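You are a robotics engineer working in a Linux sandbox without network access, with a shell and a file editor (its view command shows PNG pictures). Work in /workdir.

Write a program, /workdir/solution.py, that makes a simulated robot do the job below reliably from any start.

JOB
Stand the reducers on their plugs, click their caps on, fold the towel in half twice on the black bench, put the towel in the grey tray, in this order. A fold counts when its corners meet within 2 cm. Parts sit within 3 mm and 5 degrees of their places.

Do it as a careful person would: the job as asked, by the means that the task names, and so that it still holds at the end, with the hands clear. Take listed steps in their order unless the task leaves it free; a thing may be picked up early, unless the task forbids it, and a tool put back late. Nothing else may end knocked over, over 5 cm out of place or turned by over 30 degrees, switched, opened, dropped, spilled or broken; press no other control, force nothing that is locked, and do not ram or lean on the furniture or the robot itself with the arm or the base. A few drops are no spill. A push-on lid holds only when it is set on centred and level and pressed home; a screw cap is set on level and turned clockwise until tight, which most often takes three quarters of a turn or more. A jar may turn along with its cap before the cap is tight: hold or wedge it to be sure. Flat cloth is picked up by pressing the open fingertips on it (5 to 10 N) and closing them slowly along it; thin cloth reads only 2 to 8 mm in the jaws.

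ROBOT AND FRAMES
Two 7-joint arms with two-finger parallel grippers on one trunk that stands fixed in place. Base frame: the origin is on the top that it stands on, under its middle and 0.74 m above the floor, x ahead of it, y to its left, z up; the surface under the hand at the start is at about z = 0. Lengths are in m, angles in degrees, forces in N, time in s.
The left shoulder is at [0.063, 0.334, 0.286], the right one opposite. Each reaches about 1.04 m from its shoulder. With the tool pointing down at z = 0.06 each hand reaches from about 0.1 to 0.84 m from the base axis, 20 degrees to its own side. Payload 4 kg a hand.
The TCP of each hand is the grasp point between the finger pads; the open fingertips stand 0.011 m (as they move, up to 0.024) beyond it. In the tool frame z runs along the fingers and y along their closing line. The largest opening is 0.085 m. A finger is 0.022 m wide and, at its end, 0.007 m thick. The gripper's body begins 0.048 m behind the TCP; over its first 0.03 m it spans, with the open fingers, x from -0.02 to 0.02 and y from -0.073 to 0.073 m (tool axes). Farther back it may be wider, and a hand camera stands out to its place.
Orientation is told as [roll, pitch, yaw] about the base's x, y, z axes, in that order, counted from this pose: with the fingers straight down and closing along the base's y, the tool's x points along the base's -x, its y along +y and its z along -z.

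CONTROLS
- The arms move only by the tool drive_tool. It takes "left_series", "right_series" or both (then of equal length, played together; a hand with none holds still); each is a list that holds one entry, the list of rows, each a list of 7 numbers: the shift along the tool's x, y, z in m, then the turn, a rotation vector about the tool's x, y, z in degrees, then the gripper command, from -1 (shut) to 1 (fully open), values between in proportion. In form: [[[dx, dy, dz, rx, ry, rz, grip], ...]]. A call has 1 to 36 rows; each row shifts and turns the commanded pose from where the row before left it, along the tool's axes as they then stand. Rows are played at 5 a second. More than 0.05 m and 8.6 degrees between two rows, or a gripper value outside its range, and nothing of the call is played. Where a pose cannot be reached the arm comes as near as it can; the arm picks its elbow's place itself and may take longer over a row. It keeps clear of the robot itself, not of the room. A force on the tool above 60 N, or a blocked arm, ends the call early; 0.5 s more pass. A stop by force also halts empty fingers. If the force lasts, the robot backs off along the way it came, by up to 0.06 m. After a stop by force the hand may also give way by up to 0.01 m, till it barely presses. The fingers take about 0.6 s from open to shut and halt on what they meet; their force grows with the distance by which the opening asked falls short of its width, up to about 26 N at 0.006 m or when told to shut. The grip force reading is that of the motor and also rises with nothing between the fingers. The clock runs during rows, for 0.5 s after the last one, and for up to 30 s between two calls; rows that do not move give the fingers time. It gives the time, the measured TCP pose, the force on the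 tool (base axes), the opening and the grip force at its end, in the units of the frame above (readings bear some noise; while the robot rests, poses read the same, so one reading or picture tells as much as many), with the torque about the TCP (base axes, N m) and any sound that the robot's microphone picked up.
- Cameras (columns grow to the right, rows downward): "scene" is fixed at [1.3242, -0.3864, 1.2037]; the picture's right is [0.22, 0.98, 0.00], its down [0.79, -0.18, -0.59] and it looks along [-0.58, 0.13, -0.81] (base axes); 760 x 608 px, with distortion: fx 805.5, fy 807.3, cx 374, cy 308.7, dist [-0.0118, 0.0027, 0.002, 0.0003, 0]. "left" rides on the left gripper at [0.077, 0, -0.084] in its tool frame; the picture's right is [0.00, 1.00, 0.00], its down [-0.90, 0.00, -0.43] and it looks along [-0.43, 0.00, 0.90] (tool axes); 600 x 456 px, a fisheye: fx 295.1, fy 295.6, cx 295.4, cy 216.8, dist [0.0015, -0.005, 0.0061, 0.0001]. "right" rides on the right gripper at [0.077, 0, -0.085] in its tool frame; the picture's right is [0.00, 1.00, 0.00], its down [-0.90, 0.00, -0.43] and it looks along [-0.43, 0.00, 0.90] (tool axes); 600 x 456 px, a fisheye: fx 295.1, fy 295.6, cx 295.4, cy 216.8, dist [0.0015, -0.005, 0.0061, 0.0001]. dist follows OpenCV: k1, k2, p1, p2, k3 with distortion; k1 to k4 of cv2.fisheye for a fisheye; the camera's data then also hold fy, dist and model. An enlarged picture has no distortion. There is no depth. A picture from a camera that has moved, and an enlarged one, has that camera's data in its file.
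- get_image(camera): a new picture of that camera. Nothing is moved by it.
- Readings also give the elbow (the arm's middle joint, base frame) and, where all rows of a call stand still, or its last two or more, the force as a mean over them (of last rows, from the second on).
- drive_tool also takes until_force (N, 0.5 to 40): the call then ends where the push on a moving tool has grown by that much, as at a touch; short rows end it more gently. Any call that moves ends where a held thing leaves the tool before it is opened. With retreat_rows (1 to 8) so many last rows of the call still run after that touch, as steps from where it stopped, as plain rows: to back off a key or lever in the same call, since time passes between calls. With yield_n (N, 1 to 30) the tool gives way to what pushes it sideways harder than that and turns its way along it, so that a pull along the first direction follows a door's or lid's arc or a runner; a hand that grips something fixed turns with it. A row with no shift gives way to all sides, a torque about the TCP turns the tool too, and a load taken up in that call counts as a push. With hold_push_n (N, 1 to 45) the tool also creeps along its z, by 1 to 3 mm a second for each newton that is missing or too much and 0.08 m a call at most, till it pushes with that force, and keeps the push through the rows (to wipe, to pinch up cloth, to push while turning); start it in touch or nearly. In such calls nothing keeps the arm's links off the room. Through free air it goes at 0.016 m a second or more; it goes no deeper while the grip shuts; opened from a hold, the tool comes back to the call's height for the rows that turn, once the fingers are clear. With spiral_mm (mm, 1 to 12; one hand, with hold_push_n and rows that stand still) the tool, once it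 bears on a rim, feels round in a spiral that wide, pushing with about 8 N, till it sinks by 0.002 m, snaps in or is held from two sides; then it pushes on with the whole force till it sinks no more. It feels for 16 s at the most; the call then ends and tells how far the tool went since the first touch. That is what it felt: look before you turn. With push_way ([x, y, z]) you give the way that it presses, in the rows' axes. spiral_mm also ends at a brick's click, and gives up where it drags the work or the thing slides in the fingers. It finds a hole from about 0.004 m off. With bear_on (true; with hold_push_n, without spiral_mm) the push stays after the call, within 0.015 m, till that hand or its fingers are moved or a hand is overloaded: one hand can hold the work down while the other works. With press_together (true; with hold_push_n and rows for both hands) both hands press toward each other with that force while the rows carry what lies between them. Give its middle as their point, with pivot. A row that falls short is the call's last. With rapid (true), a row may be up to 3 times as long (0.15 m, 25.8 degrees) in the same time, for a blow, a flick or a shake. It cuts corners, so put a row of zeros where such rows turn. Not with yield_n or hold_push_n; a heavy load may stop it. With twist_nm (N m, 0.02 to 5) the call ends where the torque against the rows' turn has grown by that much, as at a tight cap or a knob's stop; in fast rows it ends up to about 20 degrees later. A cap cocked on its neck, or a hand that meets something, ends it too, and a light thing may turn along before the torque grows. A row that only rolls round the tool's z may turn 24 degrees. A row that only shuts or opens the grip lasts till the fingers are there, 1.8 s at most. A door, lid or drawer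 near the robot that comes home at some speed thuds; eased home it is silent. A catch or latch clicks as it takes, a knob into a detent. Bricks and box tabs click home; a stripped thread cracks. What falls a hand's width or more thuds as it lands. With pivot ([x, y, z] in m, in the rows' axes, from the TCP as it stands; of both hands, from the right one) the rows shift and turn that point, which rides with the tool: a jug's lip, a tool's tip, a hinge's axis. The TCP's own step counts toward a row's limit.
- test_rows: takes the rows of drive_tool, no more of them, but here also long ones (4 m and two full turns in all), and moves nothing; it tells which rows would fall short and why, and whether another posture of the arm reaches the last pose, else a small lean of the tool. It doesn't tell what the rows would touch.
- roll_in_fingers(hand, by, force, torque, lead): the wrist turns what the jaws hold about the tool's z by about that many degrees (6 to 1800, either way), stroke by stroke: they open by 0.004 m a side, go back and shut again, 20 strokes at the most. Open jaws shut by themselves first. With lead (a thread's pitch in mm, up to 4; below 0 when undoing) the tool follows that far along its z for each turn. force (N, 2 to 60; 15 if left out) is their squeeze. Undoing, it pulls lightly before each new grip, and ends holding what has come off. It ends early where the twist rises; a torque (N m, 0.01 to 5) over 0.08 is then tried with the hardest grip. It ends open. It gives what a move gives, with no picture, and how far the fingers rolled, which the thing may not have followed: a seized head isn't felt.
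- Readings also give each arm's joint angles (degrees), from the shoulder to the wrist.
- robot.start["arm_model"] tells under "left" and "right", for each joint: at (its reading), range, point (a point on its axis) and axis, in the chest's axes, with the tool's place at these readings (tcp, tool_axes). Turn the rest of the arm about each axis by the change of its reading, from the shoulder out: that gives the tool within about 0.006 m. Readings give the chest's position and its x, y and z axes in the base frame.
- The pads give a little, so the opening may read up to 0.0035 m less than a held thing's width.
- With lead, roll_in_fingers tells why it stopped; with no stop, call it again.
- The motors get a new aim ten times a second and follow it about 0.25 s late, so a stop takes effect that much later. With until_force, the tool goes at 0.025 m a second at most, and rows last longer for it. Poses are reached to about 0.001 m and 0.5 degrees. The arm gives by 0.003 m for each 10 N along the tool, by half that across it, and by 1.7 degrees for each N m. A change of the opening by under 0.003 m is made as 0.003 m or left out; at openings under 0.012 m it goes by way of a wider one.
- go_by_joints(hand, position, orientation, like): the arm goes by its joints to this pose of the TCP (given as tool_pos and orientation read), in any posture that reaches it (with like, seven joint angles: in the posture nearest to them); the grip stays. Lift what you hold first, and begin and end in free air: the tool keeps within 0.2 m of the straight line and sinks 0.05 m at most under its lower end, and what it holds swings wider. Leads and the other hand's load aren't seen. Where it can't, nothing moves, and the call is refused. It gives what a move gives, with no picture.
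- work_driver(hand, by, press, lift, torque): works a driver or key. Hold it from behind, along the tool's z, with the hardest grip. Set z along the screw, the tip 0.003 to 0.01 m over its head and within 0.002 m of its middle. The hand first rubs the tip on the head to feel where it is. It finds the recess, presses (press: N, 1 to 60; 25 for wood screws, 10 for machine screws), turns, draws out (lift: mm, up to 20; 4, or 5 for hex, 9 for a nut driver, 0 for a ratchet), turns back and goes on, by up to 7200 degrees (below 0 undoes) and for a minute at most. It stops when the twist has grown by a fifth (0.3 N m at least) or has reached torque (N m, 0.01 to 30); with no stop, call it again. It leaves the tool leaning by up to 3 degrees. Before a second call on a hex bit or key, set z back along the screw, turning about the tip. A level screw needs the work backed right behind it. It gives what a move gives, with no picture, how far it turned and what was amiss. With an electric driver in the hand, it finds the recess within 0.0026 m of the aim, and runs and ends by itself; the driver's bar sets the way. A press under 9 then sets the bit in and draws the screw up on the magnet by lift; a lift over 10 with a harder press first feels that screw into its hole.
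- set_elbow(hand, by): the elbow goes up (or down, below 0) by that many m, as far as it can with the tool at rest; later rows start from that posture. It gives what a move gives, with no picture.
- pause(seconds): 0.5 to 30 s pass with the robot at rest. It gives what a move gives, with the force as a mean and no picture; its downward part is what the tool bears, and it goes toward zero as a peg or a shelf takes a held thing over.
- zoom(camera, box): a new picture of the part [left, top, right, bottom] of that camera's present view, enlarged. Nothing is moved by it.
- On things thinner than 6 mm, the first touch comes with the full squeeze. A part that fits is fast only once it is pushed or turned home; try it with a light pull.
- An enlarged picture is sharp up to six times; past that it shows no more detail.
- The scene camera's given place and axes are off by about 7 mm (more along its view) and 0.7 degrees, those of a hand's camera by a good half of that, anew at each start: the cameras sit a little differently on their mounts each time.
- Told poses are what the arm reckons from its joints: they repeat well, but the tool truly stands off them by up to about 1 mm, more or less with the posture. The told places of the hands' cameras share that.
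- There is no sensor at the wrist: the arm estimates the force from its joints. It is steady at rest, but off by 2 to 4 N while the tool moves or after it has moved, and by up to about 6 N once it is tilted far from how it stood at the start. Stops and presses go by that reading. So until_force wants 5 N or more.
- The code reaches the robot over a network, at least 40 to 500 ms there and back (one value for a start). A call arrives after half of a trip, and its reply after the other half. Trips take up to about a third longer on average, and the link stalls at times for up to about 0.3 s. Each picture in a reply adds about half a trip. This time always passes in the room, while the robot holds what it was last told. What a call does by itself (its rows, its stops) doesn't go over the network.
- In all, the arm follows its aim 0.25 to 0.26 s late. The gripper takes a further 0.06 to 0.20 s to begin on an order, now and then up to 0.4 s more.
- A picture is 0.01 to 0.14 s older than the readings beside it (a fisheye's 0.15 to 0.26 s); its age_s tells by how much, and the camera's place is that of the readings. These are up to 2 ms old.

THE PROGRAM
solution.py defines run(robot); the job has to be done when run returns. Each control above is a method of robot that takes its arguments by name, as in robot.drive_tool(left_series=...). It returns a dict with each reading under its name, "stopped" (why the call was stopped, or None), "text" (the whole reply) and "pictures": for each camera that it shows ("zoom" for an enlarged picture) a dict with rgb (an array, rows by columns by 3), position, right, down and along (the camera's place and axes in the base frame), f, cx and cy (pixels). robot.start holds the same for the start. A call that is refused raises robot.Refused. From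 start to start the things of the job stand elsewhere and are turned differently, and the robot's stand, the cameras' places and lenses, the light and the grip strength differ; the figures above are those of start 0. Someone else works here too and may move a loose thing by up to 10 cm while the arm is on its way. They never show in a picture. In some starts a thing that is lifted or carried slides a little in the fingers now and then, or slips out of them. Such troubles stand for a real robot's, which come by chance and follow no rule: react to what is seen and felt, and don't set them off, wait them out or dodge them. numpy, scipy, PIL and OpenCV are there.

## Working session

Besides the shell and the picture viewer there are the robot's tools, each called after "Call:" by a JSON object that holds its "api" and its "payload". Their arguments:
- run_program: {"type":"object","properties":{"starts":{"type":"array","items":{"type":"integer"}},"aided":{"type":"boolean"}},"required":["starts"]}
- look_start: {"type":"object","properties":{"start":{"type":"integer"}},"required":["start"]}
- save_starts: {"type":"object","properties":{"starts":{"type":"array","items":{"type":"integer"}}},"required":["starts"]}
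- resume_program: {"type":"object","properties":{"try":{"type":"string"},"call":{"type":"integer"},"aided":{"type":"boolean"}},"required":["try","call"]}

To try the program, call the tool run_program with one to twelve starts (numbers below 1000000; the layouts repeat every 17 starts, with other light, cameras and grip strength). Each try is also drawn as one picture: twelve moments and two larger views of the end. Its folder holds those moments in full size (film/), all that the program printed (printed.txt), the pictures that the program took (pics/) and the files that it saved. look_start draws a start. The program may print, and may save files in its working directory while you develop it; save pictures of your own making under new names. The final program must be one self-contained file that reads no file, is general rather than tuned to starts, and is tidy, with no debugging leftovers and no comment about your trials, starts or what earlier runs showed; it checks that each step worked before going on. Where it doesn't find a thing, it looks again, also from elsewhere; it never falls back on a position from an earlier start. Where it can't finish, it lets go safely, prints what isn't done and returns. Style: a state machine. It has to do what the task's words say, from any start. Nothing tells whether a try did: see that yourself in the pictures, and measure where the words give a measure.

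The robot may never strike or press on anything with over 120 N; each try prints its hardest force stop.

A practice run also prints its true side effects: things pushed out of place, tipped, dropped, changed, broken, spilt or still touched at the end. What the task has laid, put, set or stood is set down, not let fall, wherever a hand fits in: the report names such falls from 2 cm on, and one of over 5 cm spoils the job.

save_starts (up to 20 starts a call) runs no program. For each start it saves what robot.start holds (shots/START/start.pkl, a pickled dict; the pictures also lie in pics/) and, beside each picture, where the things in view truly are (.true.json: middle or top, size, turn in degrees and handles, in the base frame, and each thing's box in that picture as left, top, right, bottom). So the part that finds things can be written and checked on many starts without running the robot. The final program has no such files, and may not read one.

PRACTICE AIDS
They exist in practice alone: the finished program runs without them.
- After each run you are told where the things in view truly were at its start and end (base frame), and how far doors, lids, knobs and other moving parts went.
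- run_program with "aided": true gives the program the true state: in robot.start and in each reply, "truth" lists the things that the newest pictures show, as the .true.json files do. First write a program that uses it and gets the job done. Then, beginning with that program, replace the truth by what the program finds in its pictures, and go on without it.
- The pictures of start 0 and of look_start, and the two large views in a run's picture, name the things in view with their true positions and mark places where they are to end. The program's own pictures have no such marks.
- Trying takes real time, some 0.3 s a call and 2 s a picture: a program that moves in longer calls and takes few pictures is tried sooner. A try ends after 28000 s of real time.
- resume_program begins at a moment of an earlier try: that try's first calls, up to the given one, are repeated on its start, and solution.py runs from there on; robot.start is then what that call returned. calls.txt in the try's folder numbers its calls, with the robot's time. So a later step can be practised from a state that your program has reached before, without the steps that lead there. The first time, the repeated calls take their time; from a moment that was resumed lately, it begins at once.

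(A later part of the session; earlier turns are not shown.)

```bash
cd /workdir && cat dev/src/40_fit.py dev/src/80_job.py
```

```text
# ---------------------------------------------------------------- reducers and caps

CARRY_HEIGHT = 0.074
FINGER_PLAY = 0.024
BARE, STOOD, COVERED, CLICKED = range(4)


class Fitter:
    """Finds the reducers and caps and fits them on the plate."""

    def __init__(self, body, room):
        self.body, self.room = body, room
        self.hand = "right"
        self.loose = []
        self.heap = []
        self.seats = [BARE] * len(SEATS)
        self.held = None

    # ------------------------------------------------------------ what stands where

    def posts(self, but=None, seat=None):
        """The things on the bench as upright cylinders, without one loose part or one seat."""
        posts = []
        for part in self.loose:
            if part is not but:
                kind = part.kind
                posts += [(*part.place, kind.radius, part.level + 0.012),
                          (*part.place, max(kind.grip_width / 2, 0.8 * kind.radius), part.level + kind.height)]
        for index, (size, _) in enumerate(SEATS):
            top = PLATE_TOP + (REDUCERS[size].height + 0.003 if self.seats[index] else PLUGS[size].height)
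            if index != seat:
                posts.append((*seat_place(self.room.plate, index), CAPS[size].radius, top))
        if but is None or not but.level:
            rim = [*grid(np.linspace(-0.104, 0.104, 15), [-0.06, 0.06]).reshape(-1, 2),
                   *grid([-0.104, 0.104], np.linspace(-0.045, 0.045, 7)).reshape(-1, 2)]
            posts += [(*place, 0.011, PLATE_TOP) for place in on_bench(self.room.plate, rim)]
        return posts

    def update_room(self):
        self.room.posts = np.array(self.posts() + self.heap)

    def note_heap(self, view):
        """Keep the hand off the crumpled towel."""
        outline = Outline.find(view, 0.015)
        if outline is not None:
            places = Plan(outline.points.min(0), outline.points.max(0), 0.025).places.reshape(-1, 2)
            self.heap = [(*place, 0.014, min(0.01 + 1.3 * depth, 0.08)) for place, depth in zip(places, outline.covers(places)) if depth > 0.006]

    def note(self, view, middle, half=0.3):
        """Bring the list of loose parts up to date with a picture."""
        def plain(part):
            """Whether a part that stood here could not be missed in the picture."""
            around = at_height(part.place + 0.03 * ring(8), 0.0)
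            return (view.fisheye and not part.level and norm(part.place - view.place[:2]) < 0.8 * view.place[2]
                    and np.all(np.abs(part.place - middle[:2]) < half - 0.04) and view.shows(around).all() and view.shows(around + 0.045 * UP).all())

        seen = [part for part in find_parts(view, Plan.around(middle, half, 0.0015))
                if np.any(np.abs(in_frame(self.room.plate, part.place)) > PLATE_HALF + 0.008)
                and self.room.in_sight(view, part.place) and not self.behind_plate(view, part)]
        if view.camera == "scene":
            seen = [part for part in seen if all(norm(old.place - part.place) > 0.03 for old in self.loose)]
        self.loose = seen + [old for old in self.loose if not plain(old) and all(norm(old.place - part.place) > 0.03 for part in seen)]
        self.update_room()

    def behind_plate(self, view, part):
        """Whether what looks like this loose part is one that has been fitted on the plate."""
        pixel = view.project(at_height(part.place, part.kind.height))
        top = view.on_level(pixel, self.level_of(part.kind) + part.kind.height)
        return any(state and norm(seat_place(self.room.plate, seat) - top) < 0.018 for seat, state in enumerate(self.seats))

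    def forget(self, place):
        self.loose = [part for part in self.loose if norm(part.place - place) > 0.012]
        self.update_room()

    def level_of(self, kind):
        """The height at which the foot of such a part comes to rest on its seat."""
        return PLATE_TOP + (REDUCERS[kind.size].height - 0.009 if kind.colour else 0.0)

    def is_seated(self, view, kind, seat):
        goal = seat_place(self.room.plate, seat)
        place, match = measure_upright(view, kind, goal, self.level_of(kind), doubt=0.003)
        dbg('  seated?', kind.name, seat, (place - goal) * 1e3, match)
        return match > 0.5 and norm(place - goal) < 0.003

    def read_seats(self, view):
        """Correct the seats' states where the picture plainly tells otherwise."""
        for seat, (size, _) in enumerate(SEATS):
            if self.is_seated(view, CAPS[size], seat):
                self.seats[seat] = max(self.seats[seat], COVERED)
            elif self.is_seated(view, REDUCERS[size], seat):
                self.seats[seat] = STOOD
            elif self.is_seated(view, PLUGS[size], seat):
                self.seats[seat] = BARE
        self.update_room()

    def calibrate(self):
        """Measure the plate from several sides, which also tells how the hand's camera is mounted."""
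        room, views, plates = self.room, [], []
        for height, turn in ((0.26, 0), (0.13, -85), (0.11, 0), (0.13, 85)):
            view = room.look(self.hand, room.plate[:2], height, turn)
            plate = find_plate(view)
            if plate is not None:
                room.plate = measure_plate(view, plate)[0]
                views.append(view)
                plates.append(room.plate)
        if len(views) < 3:
            raise Trouble("the plate isn't seen from enough sides")
        self.body.mounts[self.hand], room.plate, fit = calibrate_on_plate(views, plates)
        dbg('calibration', len(views), fit, self.body.mounts[self.hand] * 1e3)
        if fit < 0.6:
            raise Trouble("the views of the plate don't agree")
        return views

    def search(self, kind):
        """Look along the bench until a part of this kind is seen."""
        room = self.room
        for spot in ((0.0, 0.14), (-0.25, 0.12), (0.2, 0.12), (-0.45, 0.12), (-0.3, -0.05), (0.3, 0.0)):
            place = on_bench(room.plate, spot)
            self.note(room.look(self.hand, place, 0.2), place, 0.35)
            if any(part.kind == kind for part in self.loose):
                return
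        self.note(self.body.view("scene"), room.plate, 0.7)
        if not any(part.kind == kind for part in self.loose):
            raise Trouble(f"no {kind.name} is to be seen")

    # ------------------------------------------------------------ taking a part

    def grip_poses(self, kind, foot, lean):
        """Poses, one for each yaw, at which the fingers hold a part whose foot is here."""
        yaws = self.body.middle_yaw(self.hand, foot) + np.arange(-135.0, 136.0, 7.5)
        poses = np.c_[np.tile(foot, (len(yaws), 1)), yaws, np.full(len(yaws), lean), np.zeros(len(yaws))]
        tilt = np.radians(abs(lean))
        tips = foot[2] + kind.grip_height + (0.011 if kind.colour else 0.004) * np.sin(tilt)
        above_tips = (kind.height - kind.grip_height) * (0.5 if kind.colour else 0.8)
        poses[:, :3] = at_height(foot, tips + above_tips) - tool_axes(poses)[..., 2] * (tip_reach(kind.grip_width) - above_tips / np.cos(tilt))
        return poses

    def choose(self, part, seat, heap):
        """The strain and the poses at which to take the part and to fit it; they share their lean."""
        kind, width = part.kind, part.kind.grip_width + FINGER_PLAY
        best = None
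        for lean in (0, 6, -6, 12, -12, 18, -18, 24, -24, 30, -30, 36, -36, 42, 48):
            if best and best[0] < abs(lean) / 3:
                break
            takes = self.grip_poses(kind, at_height(part.place, part.level), lean)
            fits = self.grip_poses(kind, at_height(seat_place(self.room.plate, seat), self.level_of(kind)), lean)
            strain = (self.room.strain(self.hand, takes, width, self.posts(but=part) + heap, rise=0.09)[:, None]
                      + self.room.strain(self.hand, fits, width - 0.008, self.posts(but=part, seat=seat))
                      + np.abs(takes[:, None, 3] - fits[:, 3]) / 150 + abs(lean) / 3)
            take, fit = np.unravel_index(strain.argmin(), strain.shape)
            if best is None or strain.min() < best[0]:
                best = strain.min(), takes[take], fits[fit]
        return best

    def pick(self, kind, seat):
        """Take a loose part of this kind; returns the pose at which it is to be fitted."""
        body, hand = self.body, self.hand
        for heap in (self.heap, []):
            options = [(*self.choose(part, seat, heap), part) for part in self.loose if part.kind == kind]
            strain, take, fit, part = min(options, key=lambda o: o[0] + 3 * norm(o[3].place - self.room.plate[:2]))
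            if strain < 100:
                break
        else:
            self.forget(part.place)
            raise Trouble(f"there is no way to take a {kind.name}")
        over = take[2] + kind.height - kind.grip_height + 0.012
        self.room.travel(hand, raised(take, max(take[2] + 0.06, 0.09)), CARRY_HEIGHT + 0.025, kind.grip_width + FINGER_PLAY)
        place = part.place
        for close in (False, True):
            if close:
                body.settle(hand, raised(take, over))
            view = body.view(hand)
            found, match = measure_upright(view, kind, place, part.level, doubt=0.006)
            dbg('look', kind.name, found, (found - place) * 1e3, match, take, strain)
            if match < 0.55 or norm(found - place) > 0.012:
                self.forget(part.place)
                self.note(self.room.look(hand, place, 0.17), place)
                raise Trouble(f"the {kind.name} is no longer where it was")
            if not close:
                self.note(view, place, 0.15)
            take, place = shifted(take, found - place), found
        body.settle(hand, raised(take, over))
        if body.lower(hand, take[2], 12.0, speed=0.025) and body.place(hand)[2] > take[2] + 0.003:
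            body.lift(hand, 0.06)
            raise Trouble(f"the fingers met something beside the {kind.name}")
        body.settle(hand, take)
        body.grip({hand: kind.grip_width - 0.012}, rows=3, rest=2)
        self.forget(place)
        self.held = kind, (at_height(place, part.level) - body.place(hand)) @ body.axes(hand)
        if not self.holding():
            self.let_go()
            raise Trouble(f"the fingers missed the {kind.name}")
        return fit

    def holding(self):
        return self.held is not None and abs(self.body.width(self.hand) - self.held[0].grip_width + 0.001) < 0.005

    def foot(self):
        return self.body.place(self.hand) + self.body.axes(self.hand) @ self.held[1]

    def let_go(self, rise=0.045):
        kind, self.held = self.held[0], None
        self.body.grip({self.hand: kind.grip_width + FINGER_PLAY - 0.008}, rows=2)
        self.body.lift(self.hand, rise)

    # ------------------------------------------------------------ fitting it

    def with_foot_at(self, pose, place):
        pose = pose.copy()
        pose[:3] = place - tool_axes(pose) @ self.held[1]
        return pose

    def carry(self, pose, place, height):
        """Take the held part over this place, with its foot at this height."""
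        crossing = self.with_foot_at(pose, at_height(place, CARRY_HEIGHT))[2]
        self.room.travel(self.hand, self.with_foot_at(pose, at_height(place, height)), crossing, speed=0.2)

    def aim(self, pose, place, height):
        """See how the part sits in the fingers, and bring it upright and exactly over the place."""
        body, hand, kind = self.body, self.hand, self.held[0]
        foot, swing, match = measure_held(body.view(hand), kind, self.foot())
        dbg('held', (foot - self.foot()) * 1e3, swing, match, body.width(hand) * 1e3)
        if not self.holding():
            raise Trouble(f"the {kind.name} has slipped out")
        pose = pose.copy()
        if match > 0.5:
            self.held = kind, (foot - body.place(hand)) @ body.axes(hand)
            if abs(swing) > 3.0:
                pose[4] = body.pose(hand)[4] - swing
        body.settle(hand, self.with_foot_at(pose, at_height(place, height)))

    def set_down(self, level):
        """Lower the held part until it bears; returns how far above this level it has stopped."""
        body, hand = self.body, self.hand
        body.lower(hand, body.place(hand)[2] - self.foot()[2] + level + 0.003, 12.0, speed=0.02)
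        body.push_down(hand, 7.0, 3)
        dbg('down', (self.foot()[2] - level) * 1e3, body.force(hand))
        return self.foot()[2] - level

    def fit(self, seat, pose):
        """Set the held part on its seat, let it go and see that it is there."""
        body, hand, kind = self.body, self.hand, self.held[0]
        place, level = seat_place(self.room.plate, seat), self.level_of(kind)
        body.sounds = ""
        self.carry(pose, place, level + 0.03)
        for _ in range(2):
            self.aim(pose, place, level + 0.016)
            if self.set_down(level) > 0.005:
                body.push_down(hand, 9.0, 4, spiral_mm=4.0)
                dbg('spiral', (self.foot()[2] - level) * 1e3, body.reading['stopped'])
            if self.holding() and self.foot()[2] - level < 0.005:
                break
            body.lift(hand, 0.022)
        else:
            raise Trouble(f"the {kind.name} doesn't go on its seat")
        self.let_go()
        if not self.is_seated(body.view(hand), kind, seat) and not self.is_seated(self.room.look(hand, place, 0.14), kind, seat):
            raise Trouble(f"the {kind.name} isn't on its seat")
        self.seats[seat] = STOOD if not kind.colour else CLICKED if "snap" in body.sounds else COVERED
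        self.update_room()

    def click(self, seat):
        """Press the middle of a cap with the shut fingertips until it snaps."""
        body, hand, kind = self.body, self.hand, CAPS[SEATS[seat][0]]
        top = at_height(seat_place(self.room.plate, seat), self.level_of(kind) + kind.height)
        poses = np.c_[np.zeros((57, 3)), grid(body.middle_yaw(hand, top) + np.arange(-135.0, 136.0, 15.0), [0.0, 8.0, -8.0], [0.0]).reshape(-1, 3)]
        poses[:, :3] = top + 0.008 * UP - tool_axes(poses)[..., 2] * tip_reach(0.0)
        strain = self.room.strain(hand, poses, 0.0, self.posts(seat=seat)) + np.abs(poses[:, 4]) + np.abs(poses[:, 3] - body.pose(hand)[3]) / 30
        pose = poses[strain.argmin()]
        self.room.travel(hand, pose, pose[2] + 0.012, 0.0, speed=0.12)
        body.sounds = ""
        for force in (32.0, 42.0):
            body.push_down(hand, 8.0, 3)
            z = body.place(hand)[2]
            body.push_down(hand, force, 5)
            dbg('press', force, (z - pose[2] + 0.008) * 1e3, (body.place(hand) - pose[:3] + 0.008 * UP) * 1e3, body.force(hand), body.sounds)
            body.move({hand: shifted(pose, [0, 0, 0.012])}, speed=0.1)
            if "snap" in body.sounds:
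                self.seats[seat] = CLICKED
                return
        raise Trouble(f"the {kind.name} doesn't click")

    def put_aside(self):
        """Set the held part on a free place of the bench."""
        kind, pose = self.held[0], self.body.pose(self.hand)
        places = on_bench(self.room.plate, grid(np.arange(-0.35, 0.2, 0.025), np.arange(-0.05, 0.2, 0.025)).reshape(-1, 2))
        places = places[np.all(norm(places[:, None] - self.room.posts[:, :2]) - self.room.posts[:, 2] > 0.055, 1) & (self.room.clearance(places) > 0.05)]
        poses = np.array([self.with_foot_at(pose, place) for place in at_height(places, 0.0)])
        place = places[np.argmin(self.room.strain(self.hand, poses, kind.grip_width + FINGER_PLAY) + 10 * norm(places - pose[:2]))]
        self.carry(pose, place, 0.02)
        self.set_down(0.0)
        self.let_go()
        self.loose.append(Part(kind, place))
        self.update_room()


# ---------------------------------------------------------------- the state machine

class Job:
    """Each state is a method that returns the name of the next one."""
    FITTING = ("choose", "fetch", "fit", "click", "inspect")

    def __init__(self, robot):
        self.robot = robot
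        self.body = Body(robot)
        self.room = Room(self.body)
        self.fitter = Fitter(self.body, self.room)
        self.troubles = {}
        self.seat = self.kind = self.fit_pose = None

    def run(self):
        state = "survey"
        while state != "done":
            dbg('== %s %.0f (%.0f)' % (state, self.body.reading['time'], dbg_clock()))
            try:
                state = getattr(self, state)()
            except Trouble as trouble:
                dbg('TROUBLE', state, trouble, self.body.reading['stopped'], self.body.sounds)
                stage = "fitting" if state in self.FITTING or state == "regain" else state
                self.troubles[stage] = self.troubles.get(stage, 0) + 1
                if self.troubles[stage] > 6:
                    return
                state = "regain" if state in ("fit", "click", "regain") else "choose" if stage == "fitting" else state

    def survey(self):
        body, room, fitter = self.body, self.room, self.fitter
        scene, left = (body.view(camera, self.robot.start["pictures"][camera]) for camera in ("scene", "left"))
        room.plate = find_plate(scene)
        room.leaflet, _ = find_leaflet(scene)
        for hand in HANDS:
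            body.elbow_up(hand)
        room.park("left")
        views = fitter.calibrate()
        leaflet, match = find_leaflet(views[0])
        dbg('leaflet', room.leaflet, leaflet, match)
        if match > 3:
            room.leaflet = leaflet
        fitter.note(views[0], room.plate, 0.45)
        patch = on_bench(room.plate, [-0.32, 0.1])
        view = room.look("right", patch, 0.28)
        fitter.note_heap(view)
        fitter.note(view, patch, 0.45)
        room.brink, match = find_brink(view, room.plate)
        dbg('brink', room.brink, match)
        for other in (scene, left):
            mount = calibrate_on_parts(other, find_parts(other, Plan(*BENCH_PART, 0.0015)), fitter.loose)
            dbg(other.camera, mount * 1e3 if mount is not None else None)
            if mount is not None:
                body.mounts[other.camera] = mount
        fitter.note(scene.mount(body.mounts["scene"]), room.plate, 0.6)
        room.tray, match = find_tray(scene)
        dbg('tray', room.tray, match, find_tray(view))
        dbg(len(fitter.loose), [(p.kind.name, p.place) for p in fitter.loose])
        return "choose"

    def choose(self):
        seats = self.fitter.seats
        self.seat = next((seat for state in (BARE, COVERED, STOOD) for seat in range(len(SEATS)) if seats[seat] == state), None)
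        if self.seat is None:
            return "inspect"
        self.kind = (CAPS if seats[self.seat] else REDUCERS)[SEATS[self.seat][0]]
        return "click" if seats[self.seat] == COVERED else "fetch"

    def fetch(self):
        if not any(part.kind == self.kind for part in self.fitter.loose):
            self.fitter.search(self.kind)
        self.fit_pose = self.fitter.pick(self.kind, self.seat)
        return "fit"

    def fit(self):
        self.fitter.fit(self.seat, self.fit_pose)
        return "choose"

    def click(self):
        self.fitter.click(self.seat)
        return "choose"

    def regain(self):
        fitter = self.fitter
        if fitter.holding():
            fitter.put_aside()
        fitter.held = None
        place = self.body.place("right")[:2]
        fitter.note(self.room.look("right", place, 0.2), place)
        fitter.read_seats(self.room.look("right", self.room.plate[:2], 0.16))
        return "choose"

    def inspect(self):
        self.fitter.read_seats(self.room.look("right", self.room.plate[:2], 0.16))
        if min(self.fitter.seats) < CLICKED:
            raise Trouble("a part is no longer on its seat")
        room = self.room
        view = room.look("right", on_bench(room.plate, [-0.32, 0.22]), 0.26)
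        room.brink, match = find_brink(view, room.plate)
        dbg('brink', room.brink, match)
        view = room.look("right", room.tray[:2], 0.24)
        dbg('tray', find_tray(view))
        self.room.look("right", on_bench(self.room.plate, [-0.34, 0.08]), 0.34)
        dbg('STATE', repr(dict(brink=room.brink.tolist(), plate=room.plate.tolist(), leaflet=room.leaflet.tolist(), tray=find_tray(view)[0].tolist(), mounts={k: v.round(5).tolist() for k, v in self.body.mounts.items()})))
        return "done"


def run(robot):
    Job(robot).run()
```

```bash
cd /workdir && cat dev/hx.py; echo ------; cat dev/e20.py; echo ------; cat dev/e25.py; echo ------; cat dev/e26.py
```

```text
ARM_MODEL = {'left': {'at': [25.22, 37.6, -14.8, 46.68, 9.03, 96.58, 144.01], 'range': [[-175.0, 175.0], [-126.0, 126.0], [-175.0, 175.0], [2.0, 145.0], [-175.0, 175.0], [-117.0, 117.0], [-175.0, 175.0]], 'point': [[0.06, 0.33, -0.1283], [0.0623, 0.3349, 0.0], [0.1811, 0.2859, 0.1667], [0.2935, 0.2262, 0.3344], [0.4572, 0.0995, 0.3592], [0.5422, 0.0375, 0.3713], [0.5421, 0.0374, 0.2039]], 'axis': [[0.0, 0.0, -1.0], [0.4261, 0.9047, 0.0], [0.552, -0.26, 0.7923], [0.5951, 0.7884, -0.1559], [0.8037, -0.584, 0.1144], [0.5878, 0.809, 0.0], [-0.0002, 0.0002, -1.0]], 'slides': [False, False, False, False, False, False, False], 'tcp': [0.5421, 0.0374, 0.0618], 'tool_axes': [[-1.0, 0.0002, 0.0002], [0.0002, 1.0, 0.0002], [-0.0002, 0.0002, -1.0]]}, 'right': {'at': [48.78, 22.23, 84.63, 97.41, -22.43, 81.14, -140.96], 'range': [[-175.0, 175.0], [-126.0, 126.0], [-175.0, 175.0], [2.0, 145.0], [-175.0, 175.0], [-117.0, 117.0], [-175.0, 175.0]], 'point': [[0.06, -0.33, -0.1283], [0.064, -0.3335, 0.0], [0.1213, -0.2779, 0.1948], [0.1772, -0.2132, 0.3871], [0.3405, -0.3381, 0.3525], [0.4219, -0.404, 0.3362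], [0.4219, -0.4037, 0.1687]], 'axis': [[0.0, 0.0, 1.0], [-0.7522, 0.6589, 0.0], [-0.2493, -0.2846, -0.9257], [0.5368, 0.7549, -0.3767], [-0.7671, 0.6226, 0.1544], [0.6302, 0.7764, 0.0003], [0.0001, -0.0004, 1.0]], 'slides': [False, False, False, False, False, False, False], 'tcp': [0.4219, -0.4037, 0.0267], 'tool_axes': [[-1.0, 0.0005, 0.0001], [0.0005, 1.0, 0.0004], [-0.0001, 0.0004, -1.0]]}}
import time as _time
_T0 = _time.time()

def dev_body(robot):
    robot.start.setdefault("arm_model", ARM_MODEL)
    robot.start.setdefault("chest position", [-0.0002, -0.0, 0.2858])
    body = Body(robot)
    for h in HANDS:
        w = body.width(h)
        body.opening[h] = OPEN if w > 0.08 else 0.0 if w < 0.015 else w
    return body

def say(body, what, hands=HANDS):
    r = body.reading
    dbg('%.1f (%d)' % (r['time'], _time.time() - _T0), what, *[x for h in hands for x in (h[0], body.pose(h), 'F', body.force(h).round(1), 'w%.1f' % (body.width(h) * 1e3))], (r['stopped'] or '')[:70], r.get('heard') or '')

def towel(body, cam='scene'):
    r = body.robot.get_image(camera=cam)
    t = [x for x in r.get('truth', []) if x['name'] == 'towel']
    if not t: return None
    t = t[0]
    c = np.array(t['own_corners'])
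    dbg('  towel', c, 'sides', norm(c - np.roll(c, -1, 0)), 'diag', norm(c[:2] - c[2:]), {k: v for k, v in t.items() if k not in ('name', 'own_corners', 'corners', 'box')})
    return c

def uv(u, v): return u * heading(135) + v * heading(45)

def easy(body, hand, xyz, yaw=None):
    """Least-lean pose that the arm reaches at this place."""
    mid = body.middle_yaw(hand, xyz)
    yaws = [mid] if yaw is None else [y for y in yaw + 180 * np.arange(-3, 4) if abs(y - mid) < 140]
    o = grid(yaws, np.arange(-60., 61, 5)).reshape(-1, 2)
    poses = np.c_[np.tile(xyz, (len(o), 1)), o, np.zeros(len(o))]
    room = body.arm(hand, poses)[2]
    return poses[(np.abs(o[:, 1]) + 3000 * np.maximum(0.012 - room, 0) + np.abs(o[:, 0] - mid) / 100).argmin()]

def pinch(body, hand, xy, yaw, opening=0.04, over=0.12, pics=False):
    pose = easy(body, hand, np.r_[xy, 0.03], yaw)
    pose[:3] = np.r_[xy, 0.011 * np.sin(np.radians(abs(pose[4])))] - tool_axes(pose)[:, 2] * tip_reach(opening)
    body.move({hand: [raised(body.pose(hand), max(over, body.place(hand)[2])), raised(pose, over), shifted(pose, [0, 0, 0.008])]}, openings={hand: opening})
    if pics: towel(body, hand)
    down = [float(v) for v in -body.axes(hand)[2]]
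    body.stay([hand], 2, hold_push_n=8, push_way=down); say(body, 'pressed', [hand])
    body.grip({hand: 0.0}, rows=5, hold_push_n=8, push_way=down); say(body, 'shut', [hand])
    body.lift(hand, 0.025); say(body, 'lifted', [hand])
    if pics: towel(body, hand)

PARK = {'left': np.array([0.36, 0.36, 0.33, 150, 0, 0]), 'right': np.array([0.5, -0.45, 0.36, 170, 0, 0])}
def park(body, hand):
    body.move({hand: [raised(body.pose(hand), max(0.2, body.place(hand)[2])), PARK[hand]]}, speed=0.24)
def top(body, hand, xy=None):
    p = easy(body, hand, np.r_[uv(-0.42, 0.16) if xy is None else xy, 0.3])
    p[:2] -= 0.02 * heading(p[3] + 180)
    body.move({hand: [raised(body.pose(hand), max(0.15, body.place(hand)[2])), p]}, speed=0.24, openings={hand: OPEN})
    return towel(body, hand)

def corners(body):
    r = body.robot.get_image(camera='scene')
    return np.array([x for x in r['truth'] if x['name'] == 'towel'][0]['own_corners'])

def upright(body, hand, xyz, yaw):
    mid = body.middle_yaw(hand, xyz)
    return np.r_[xyz, mid + (yaw - mid + 90) % 180 - 90, 0, 0]

def pinch2(body, where, opening=0.03, inset=0.008, keep=True, force=6, over=0.12):
    """where: hand -> (xy, inward direction in degrees[, yaw]); the inner finger stays put"""
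    P = {h: upright(body, h, np.r_[w[0] + inset * heading(w[1]), tip_reach(opening) + 0.0015], w[1] + 90) for h, w in where.items()}
    for h, w in where.items():
        if len(w) > 2: P[h][3] = w[2]
    body.move({h: [raised(body.pose(h), max(over, body.place(h)[2])), raised(P[h], over), raised(P[h], 0.04), P[h]] for h in P}, openings={h: opening for h in P})
    body.move({h: shifted(body.pose(h), heading(where[h][1]) * opening / 2 * keep) for h in P}, openings={h: 0.0 for h in P}, least=5, hold_push_n=force)
    say(body, 'shut', list(P))
    body.move({h: raised(body.pose(h), 0.04) for h in P})
    return {h: body.pose(h) for h in P}

def bis(c, k): return bearing(unit(c[k - 1, :2] - c[k, :2]) + unit(c[(k + 1) % 4, :2] - c[k, :2]))

def duo(body, legs, **k):
    """legs: list of (left xyz, right xyz, left yaw, right yaw)"""
    def p(h, xyz, yaw):
        o = grid(np.arange(-50., 51, 5), np.arange(-50., 51, 5)).reshape(-1, 2)
        poses = np.c_[np.tile(np.r_[xyz, yaw], (len(o), 1)), o]
        poses[:, :3] -= tool_axes(poses)[..., 2] * 0.024
        return poses[(norm(o) + 3000 * np.maximum(0.008 - body.arm(h, poses)[2], 0)).argmin()]
    body.move({'left': [p('left', l[0], l[2]) for l in legs], 'right': [p('right', l[1], l[3]) for l in legs]}, **k)
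    say(body, 'duo')

def take(body, K, over=0.2):
    todo = dict(K)
    for inset, opening in ((0.012, 0.04), (0.014, 0.055), (0.02, 0.06)):
        c = corners(body)
        pinch2(body, {h: (c[k, :2], bis(c, k)) for h, k in todo.items()}, opening, inset, False, 8, over)
        todo = {h: k for h, k in todo.items() if body.width(h) < 0.0007}
        over = 0.05
        if not todo: break
    return {h: body.pose(h) for h in K}

def stretch(body, gap, leg):
    for k in range(10):
        d = unit(body.place('left') - body.place('right'))
        if (body.force('right') - body.force('left')) @ d > 5: break
        gap += 0.008
        duo(body, [leg(gap)], speed=0.1, rest=2)
    dbg('gap', gap - 0.012)
    return gap - 0.012

def meet(c):
    dbg('   meet 0-3', (c[0] - c[3]) * 1e3, '1-2', (c[1] - c[2]) * 1e3, '0-1', (c[0] - c[1]) * 1e3, '3-2', (c[3] - c[2]) * 1e3, 'max %.1f' % (1e3 * norm(c[:, None] - c).max()))

def arch(body, A, B, Y0, Y1, apex, end=0.008, speed=0.12, upto=1.0, start=0.0):
    S = [0.0, 0.1, 0.3, 0.5, 0.7, 0.88, 0.96, 1.0]; Z = [0.015, 0.3 * apex, 0.8 * apex, apex, 0.75 * apex, 0.3 * apex, 0.02, end]
    duo(body, [(np.r_[A[0] + s * (B[0] - A[0]), z], np.r_[A[1] + s * (B[1] - A[1]), z], Y0[0] + s * (Y1[0] - Y0[0]), Y0[1] + s * (Y1[1] - Y0[1])) for s, z in zip(S, Z) if start < s <= upto], speed=speed)

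def release(body, w=0.016):
    body.grip({h: w for h in HANDS}, rest=1)
    body.move({h: [shifted(body.pose(h), [0, 0, 0.03]), raised(body.pose(h), 0.14)] for h in HANDS}, speed=0.12)

def pinch3(body, W, opening=0.04, force=8, over=0.12, rows=5):
    """W: hand -> (xy, yaw)"""
    P = {h: np.r_[w[0], tip_reach(opening) + 0.004, w[1], 0, 0] for h, w in W.items()}
    body.move({h: [raised(body.pose(h), max(over, body.place(h)[2])), raised(P[h], over), raised(P[h], 0.045)] for h in P}, openings={h: opening for h in P}, rest=2)
    body.move(P, speed=0.06, rest=2); say(body, 'down', list(P))
    body.stay(list(P), 2, hold_push_n=force); say(body, 'pressed', list(P))
    body.grip({h: 0.0 for h in P}, rows=rows, hold_push_n=force)
    say(body, 'shut', list(P))
    return {h: body.pose(h) for h in P}

def pair(P):
    d = P['left'][:2] - P['right'][:2]; a0 = bearing(d); gap = norm(d)
    def leg(mid, ang, z, g=gap): return (np.r_[mid + heading(ang) * g / 2, z], np.r_[mid - heading(ang) * g / 2, z], P['left'][3] + ang - a0, P['right'][3] + ang - a0)
    return leg, (P['left'][:2] + P['right'][:2]) / 2, a0, gap

def lay(body, leg, end, ang, way, hang, drag=0.04, z=0.008):
    w = heading(way)
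    duo(body, [leg(end - w * (hang + drag + 0.02), ang, hang + 0.03)], speed=0.12, rest=4)
    duo(body, [leg(end - w * (hang + drag - 0.03), ang, hang - 0.02), leg(end - w * (0.02 + drag / 2), ang, 0.03), leg(end, ang, z)], speed=0.1)

def pinch4(body, W, opening=0.044, force=6, over=0.12, rows=5, part=0.013, rise=0.0035):
    """W: hand -> (xy, yaw)"""
    c0 = corners(body)
    P = {h: np.r_[w[0], tip_reach(opening) + 0.001, w[1], 0, 0] for h, w in W.items()}
    body.move({h: [raised(body.pose(h), max(over, body.place(h)[2])), raised(P[h], over), raised(P[h], 0.04)] for h in P}, openings={h: opening for h in P}, rest=1)
    body.move(P, speed=0.06, rest=1)
    body.stay(list(P), 5, hold_push_n=force)
    body.grip({h: part for h in P}, rows=rows, hold_push_n=force)
    say(body, 'part', list(P)); dbg('   moved', (corners(body) - c0) * 1e3)
    body.move({h: shifted(body.pose(h), [0, 0, rise]) for h in P}, rest=0)
    say(body, 'risen', list(P))
    body.grip({h: 0.0 for h in P}, rest=0)
    say(body, 'shut', list(P)); dbg('   moved', (corners(body) - c0) * 1e3)
    return {h: body.pose(h) for h in P}

MOUNT = np.array([0.253, 3.5, -2.5, 0.428, 3.7, 1.5]) / 1e3
def survey(body, xy, z=0.36):
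    body.mounts['right'] = MOUNT
    p = easy(body, 'right', np.r_[xy, z]); p[:2] += 0.04 * heading(p[3] + 180)
    body.move({'right': [raised(body.pose('right'), max(0.15, body.place('right')[2])), p]}, speed=0.24, openings={'right': OPEN}, rest=2)
    o = Outline.find(body.view('right')); k, stray = o.corners()
    dbg('outline', k, 'stray %.1f' % (stray * 1e3), norm(k - np.roll(k, -1, 0)) * 1e3, o.hidden.sum())
    return k

def near_yaw(body, hand, xy, yaw):
    mid = body.middle_yaw(hand, xy)
    return mid + wrap(yaw - mid)

def ears(body, k):
    c = corners(body)
    dbg('   ears', [np.r_[p[:2] - k[norm(k - p[:2]).argmin()], p[2]] * 1e3 for p in c])

def pinch5(body, W, opening=0.044, force=6, over=0.12, rows=5, part=0.013, rise=0.0):
    P = {h: np.r_[w[0], tip_reach(opening) + 0.001, w[1], 0, 0] for h, w in W.items()}
    body.move({h: [raised(body.pose(h), max(over, body.place(h)[2])), raised(P[h], over), raised(P[h], 0.04)] for h in P}, openings={h: opening for h in P}, rest=1)
    body.move(P, speed=0.06, rest=1)
    body.stay(list(P), 4, hold_push_n=force)
    if rise:
        body.grip({h: part for h in P}, rows=rows, hold_push_n=force, rest=0)
        body.move({h: shifted(body.pose(h), [0, 0, rise]) for h in P}, rest=0)
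        body.grip({h: 0.0 for h in P}, rest=0)
    else:
        body.grip({h: 0.0 for h in P}, rows=rows, hold_push_n=force, rest=0)
    say(body, 'shut', list(P))
    return {h: body.pose(h) for h in P}

def duo2(body, P, legs, **k):
    """legs: (mid, ang, z, gap, tilt, way): tilt leans the hands so that the fingers point back along way"""
    a0 = bearing(P['left'][:2] - P['right'][:2]); paths = {h: [] for h in HANDS}
    for mid, ang, z, gap, tilt, way in legs:
        for h, s in (('left', 1), ('right', -1)):
            p = np.r_[mid + s * heading(ang) * gap / 2, z, P[h][3] + ang - a0, 0, tilt]
            if tool_axes(p)[:2, 2] @ heading(way) > 0: p[5] *= -1
            p[:3] -= tool_axes(p)[:, 2] * 0.024
            paths[h].append(p)
    return body.move(paths, **k)

def offs(c, way, pairs=((0, 3), (1, 2))):
    w = heading(way)
    return [np.array([(c[a] - c[b])[:2] @ w, (c[a] - c[b])[:2] @ across(w), (c[a] - c[b])[2]]) * 1e3 for a, b in pairs]

def lay2(body, P, end, ang, way, hang, gap, drag=0.04, z=0.008, speed=0.1):
    w = heading(way)
    duo2(body, P, [(end - w * (hang + drag + 0.02), ang, hang + 0.03, gap, 0, way)], speed=0.12, rest=4)
    c = corners(body)
    duo2(body, P, [(end - w * (hang + drag - 0.03), ang, hang - 0.02, gap, 0, way), (end - w * (0.02 + drag / 2), ang, 0.03, gap, 0, way), (end, ang, z, gap, 0, way)], speed=speed)
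    return c

def frame(c, way, origin):
    w = heading(way)
    return np.c_[(origin - c[:, :2]) @ w, (c[:, :2] - origin) @ across(w), c[:, 2]] * 1e3

def zs(body): return ['%.1f' % (1e3 * body.place(h)[2]) for h in HANDS], [body.force(h)[2] for h in HANDS], [body.width(h) * 1e3 for h in HANDS]
def pics(body): body.robot.get_image(camera='left'); body.robot.get_image(camera='right')

def pinch6(body, W, way, opening=0.044, force=6, over=0.12, rows=5, part=0.013, clear=0.003):
    c0 = corners(body)
    P = {h: np.r_[w[0], tip_reach(opening) + 0.001, w[1], 0, 0] for h, w in W.items()}
    body.move({h: [raised(body.pose(h), max(over, body.place(h)[2])), raised(P[h], over), raised(P[h], 0.04)] for h in P}, openings={h: opening for h in P}, rest=1)
    body.move(P, speed=0.06, rest=1)
    body.stay(list(P), 4, hold_push_n=force); dbg('pressed', *zs(body))
    body.grip({h: part for h in P}, rows=rows, hold_push_n=force, rest=0); dbg('part', *zs(body), (frame(corners(body), way, 0) - frame(c0, way, 0))[:, :2])
    body.move({h: shifted(body.pose(h), [0, 0, 0.0035 + clear]) for h in P}, rest=0); dbg('risen', *zs(body))
    body.grip({h: 0.0 for h in P}, rest=0); dbg('shut', *zs(body), (frame(corners(body), way, 0) - frame(c0, way, 0))[:, :2])
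    return {h: body.pose(h) for h in P}
------

def run(robot):
    body = dev_body(robot)
    k = np.array([[0.712, -0.111], [0.508, 0.099], [0.226, -0.174], [0.428, -0.387]])
    side = unit(k[1] - k[0]); a = bearing(side)
    d = 0.0037
    W = {'left': ((k[1] + k[2]) / 2 + d * heading(45) - 0.011 * side, a), 'right': ((k[0] + k[3]) / 2 + d * heading(45) + 0.011 * side, a)}
    P = pinch6(body, W, 225, over=0.2); pics(body)
    leg, mid, a0, gap = pair(P)
    duo2(body, P, [(mid, a0, 0.21, gap, 0, 0)], speed=0.12, rest=2); pics(body)
    end = uv(-0.44, 0.1)
    c = lay2(body, P, end, 160, 250, 0.178, gap + 0.002)
    dbg('hang', offs(c, 250), 'laid', offs(corners(body), 250)); pics(body)
    release(body, 0.03)
    dbg('free', offs(corners(body), 250)); pics(body)
    park(body, 'left'); survey(body, uv(-0.41, 0.18))
------

def run(robot):
    body = dev_body(robot)
    k = np.array([[0.234, -0.208], [0.515, -0.307], [0.580, -0.120], [0.303, -0.019]])
    m = [(k[0] + k[1]) / 2, (k[2] + k[3]) / 2]
    m.sort(key=lambda p: -p[1])
    side = unit(m[0] - m[1]); a = bearing(side)
    W = {'left': (m[0] - 0.017 * side, near_yaw(body, 'left', m[0], a + 180)), 'right': (m[1] + 0.012 * side, near_yaw(body, 'right', m[1], a))}
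    P = pinch6(body, W, a + 90, over=0.2, opening=0.052, part=0.014, clear=0.002); pics(body)
    leg, mid, a0, gap = pair(P)
    duo2(body, P, [(mid, a0, 0.15, gap, 0, 0)], speed=0.12, rest=0)
    way = 225; u = -0.38
    def show(n): dbg(n, frame(corners(body), way, (body.place('left') + body.place('right'))[:2] / 2)[[0, 3, 2, 1]].T.round())
    def go(legs, g=0.0, **k): return duo2(body, P, [(uv(u, v), 135, z, gap + g, 0, way) for v, z in legs], **k)
    go([(0.48, 0.15), (0.48, 0.012)], speed=0.15, rest=1); show('hang')
    go([(0.27, 0.012), (0.25, 0.008)], speed=0.08); show('laid'); pics(body)
    release(body, 0.04); show('free'); pics(body); meet(towel(body))
    park(body, 'left'); survey(body, uv(u, 0.3), 0.22)
------

def run(robot):
    body = dev_body(robot); h = 'right'
    a, b = np.array([0.350, -0.032]), np.array([0.493, -0.173])
    way = bearing(across(a - b)); 
    way = way if heading(way) @ heading(225) > 0 else way + 180
    way = way % 360
    g = (a + b) / 2 - 0.012 * heading(way)
    def show(n):
        c = corners(body); w = body.pose(h)[3] - yaw + way
        dbg(n, frame(c, w, body.place(h)[:2])[[0, 3, 2, 1]].T.round(), 'max %.1f' % (1e3 * norm(c[:, None] - c).max()), body.width(h) * 1e3); body.robot.get_image(camera=h)
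    yaw = near_yaw(body, h, g, way + 90)
    opening = 0.05
    P = np.r_[g, tip_reach(opening) + 0.005, yaw, 0, 0]
    body.move({h: [raised(P, 0.15), raised(P, 0.06)]}, openings={h: opening}); show('over')
    body.move({h: P}, speed=0.06)
    body.stay([h], 4, hold_push_n=5); say(body, 'pressed', [h]); show('pressed')
    body.grip({h: 0.018}, rows=5, hold_push_n=5, rest=0); say(body, 'part', [h]); show('part')
    body.move({h: shifted(body.pose(h), [0, 0, 0.005])}, rest=0)
    body.grip({h: 0.0}, rest=0); say(body, 'shut', [h]); show('shut')
    tray, tw = np.array([0.229, 0.1]), 139
    def at(xy, w, z): return np.r_[xy, z + 0.024, yaw + w - way, 0, 0]
    # the packet turns about its middle while that goes to its place before the tray
    m0 = g - 0.063 * heading(way); m1 = tray - 0.24 * heading(tw)
    path = [at(g, way, 0.015)] + [at(m0 + s * (m1 - m0) + 0.063 * heading(way + s * (tw - way)), way + s * (tw - way), 0.015) for s in (0.25, 0.5, 0.75, 1.0)]
    body.move({h: path}, speed=0.08); show('lined')
    body.move({h: [at(tray - 0.14 * heading(tw), tw, 0.05), at(tray - 0.05 * heading(tw), tw, 0.05)]}, speed=0.08); show('rim')
    body.move({h: [at(tray + 0.03 * heading(tw), tw, 0.035), at(tray + 0.075 * heading(tw), tw, 0.014)]}, speed=0.08); show('in')
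    body.grip({h: 0.04}, rest=1); body.lift(h, 0.12); show('free'); towel(body)
```

```bash
cd /workdir && cat dev/lib.py dev/tile.py dev/last.sh dev/crop.py; for s in 0 2 4 5 6 7 8 9 11 12 14 15; do ls runs/043_start$s/pics/*right.png | tail -1; done > /tmp/l.txt; python3 dev/tile.py 4 450 $(cat /tmp/l.txt); grep -h STATE runs/043_start{0,2}/dbg.txt
```

```text
import glob,os,pickle,json,time,sys
from PIL import Image
for _f in sorted(glob.glob('/workdir/dev/src/*.py')): exec(compile(open(_f).read(),_f,'exec'))
def start(n): return pickle.load(open(f'/workdir/shots/{n}/start.pkl','rb'))
def truth(n):
    T=[]
    for c in ('scene','right','left'):
        for t in json.load(open(f'/workdir/shots/{n}/pics/000_{c}.true.json'))['things']:
            if not any(u['name']==t['name'] and u.get('centre')==t.get('centre') for u in T): T.append(t)
    return T
def sview(s,c):
    tool=None if c=='scene' else (np.array(s[c+'_tool_pos']),Rotation.from_euler('xyz',s[c+'_orientation'],degrees=True).as_matrix()@TOOL_DOWN,s[c+'_width'])
    return View(s['pictures'][c],c,tool)
def loadpic(path):
    d = json.load(open(path[:-4] + '.json')); d['rgb'] = np.array(Image.open(path).convert('RGB')); return d
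CAMAX=np.array([[0,1,0],[-.903,0,-.43],[-.43,0,.903]])
def fview(path,width=0.085,mount=None):
    p=loadpic(path); c=path[:-4].split('_')[-1]; tool=None
    if c in HANDS:
        M=np.array([p['right'],p['down'],p['along']]); R=M.T@CAMAX; tool=(np.array(p['position'])-R@[.077,0,-.0845],R,width)
    v=View(p,c,tool)
    return v.mount(mount) if mount is not None else v
def sheet(ims,cols,out='/workdir/view/t.png',scale=1):
    ims=[np.dstack([i]*3) if i.ndim==2 else i for i in ims]
    h=max(i.shape[0] for i in ims); w=max(i.shape[1] for i in ims); rows=(len(ims)+cols-1)//cols
    W=np.zeros((rows*h,cols*w,3),np.uint8)
    for k,i in enumerate(ims): W[k//cols*h:k//cols*h+i.shape[0],k%cols*w:k%cols*w+i.shape[1]]=np.clip(i,0,255)
    if scale!=1: W=cv2.resize(W,None,fx=scale,fy=scale,interpolation=cv2.INTER_AREA)
    Image.fromarray(W).save(out)
import sys
from PIL import Image, ImageDraw
def tile(files,out,cols=3,w=500):
    ims=[Image.open(f).convert('RGB') for f in files]
    ims=[i.resize((w,int(i.height*w/i.width)),Image.LANCZOS) for i in ims]
    h=max(i.height for i in ims); rows=(len(ims)+cols-1)//cols
    W=Image.new('RGB',(cols*w,rows*h))
    for k,i in enumerate(ims):
        W.paste(i,((k%cols)*w,(k//cols)*h)); ImageDraw.Draw(W).text(((k%cols)*w+3,(k//cols)*h+2),files[k].split('/')[-1][:-4],fill=(255,255,0))
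    W.save(out)
if __name__=='__main__':
    tile(sys.argv[3:],'/workdir/view/t.png',int(sys.argv[1]),int(sys.argv[2]))
#!/bin/bash
# usage: last.sh FROM COLS WIDTH
cd /workdir; date; R=${RUN:-$(ls -d runs/* | tail -1)}; cat $R/dbg.txt $R/printed.txt | cut -c1-330; python3 dev/tile.py ${2:-4} ${3:-480} $(ls $R/pics/*.png | awk -F/ -v n=$1 '{split($4,a,"_"); if (a[1]+0>n) print}')
import sys,glob
from PIL import Image, ImageDraw
R=sorted(glob.glob('/workdir/runs/*'))[-1]
fs=[f for f in sorted(glob.glob(R+'/pics/*.png')) if int(f.split('/')[-1].split('_')[0])>int(sys.argv[1]) and 'scene' not in f]
cols=int(sys.argv[2]); box=tuple(map(int,sys.argv[3].split(','))) if len(sys.argv)>3 else (100,170,500,330)
w,h=box[2]-box[0],box[3]-box[1]
W=Image.new('RGB',(cols*w,(len(fs)+cols-1)//cols*h))
for k,f in enumerate(fs):
    W.paste(Image.open(f).crop(box),(k%cols*w,k//cols*h)); ImageDraw.Draw(W).text((k%cols*w+3,k//cols*h+2),f.split('/')[-1][:-4],fill=(255,255,0))
W.save('/workdir/view/t.png')
STATE {'brink': [0.61552955104667, 0.021820756751670778, 495.0843523712632], 'plate': [0.6191817872004645, -0.4068737102141676, 315.0843523712632], 'leaflet': [0.32000000000000045, -0.5279999999999996, 127.33333333333333], 'tray': [0.1545, 0.12100000000000005, 49.5], 'mounts': {'scene': [0.00273, -0.001, -0.00695, -0.01023, 0.00685, -0.00478], 'left': [0.00391, 0.00157, -0.00523, -0.00255, 0.00083, -0.00179], 'right': [-0.00256, -0.00345, 0.00342, 0.00123, 0.00103, 0.00094]}}
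STATE {'brink': [0.5515008352503379, -0.36373529518059533, 449.8451655787995], 'plate': [0.2506583147798529, -0.6751000821343204, 269.8451655787995], 'leaflet': [-0.03199999999999987, -0.6679999999999997, 103.33333333333333], 'tray': [0.29950000000000004, 0.061, 25.5], 'mounts': {'scene': [-0.00092, -0.0126, 0.01514, -0.00061, 0.00546, -0.00344], 'left': [0.00047, 0.00191, 0.00521, -0.00518, 0.00575, 0.01037], 'right': [0.00186, -0.00128, -0.00905, -0.00132, 0.00459, 0.00033]}}
```

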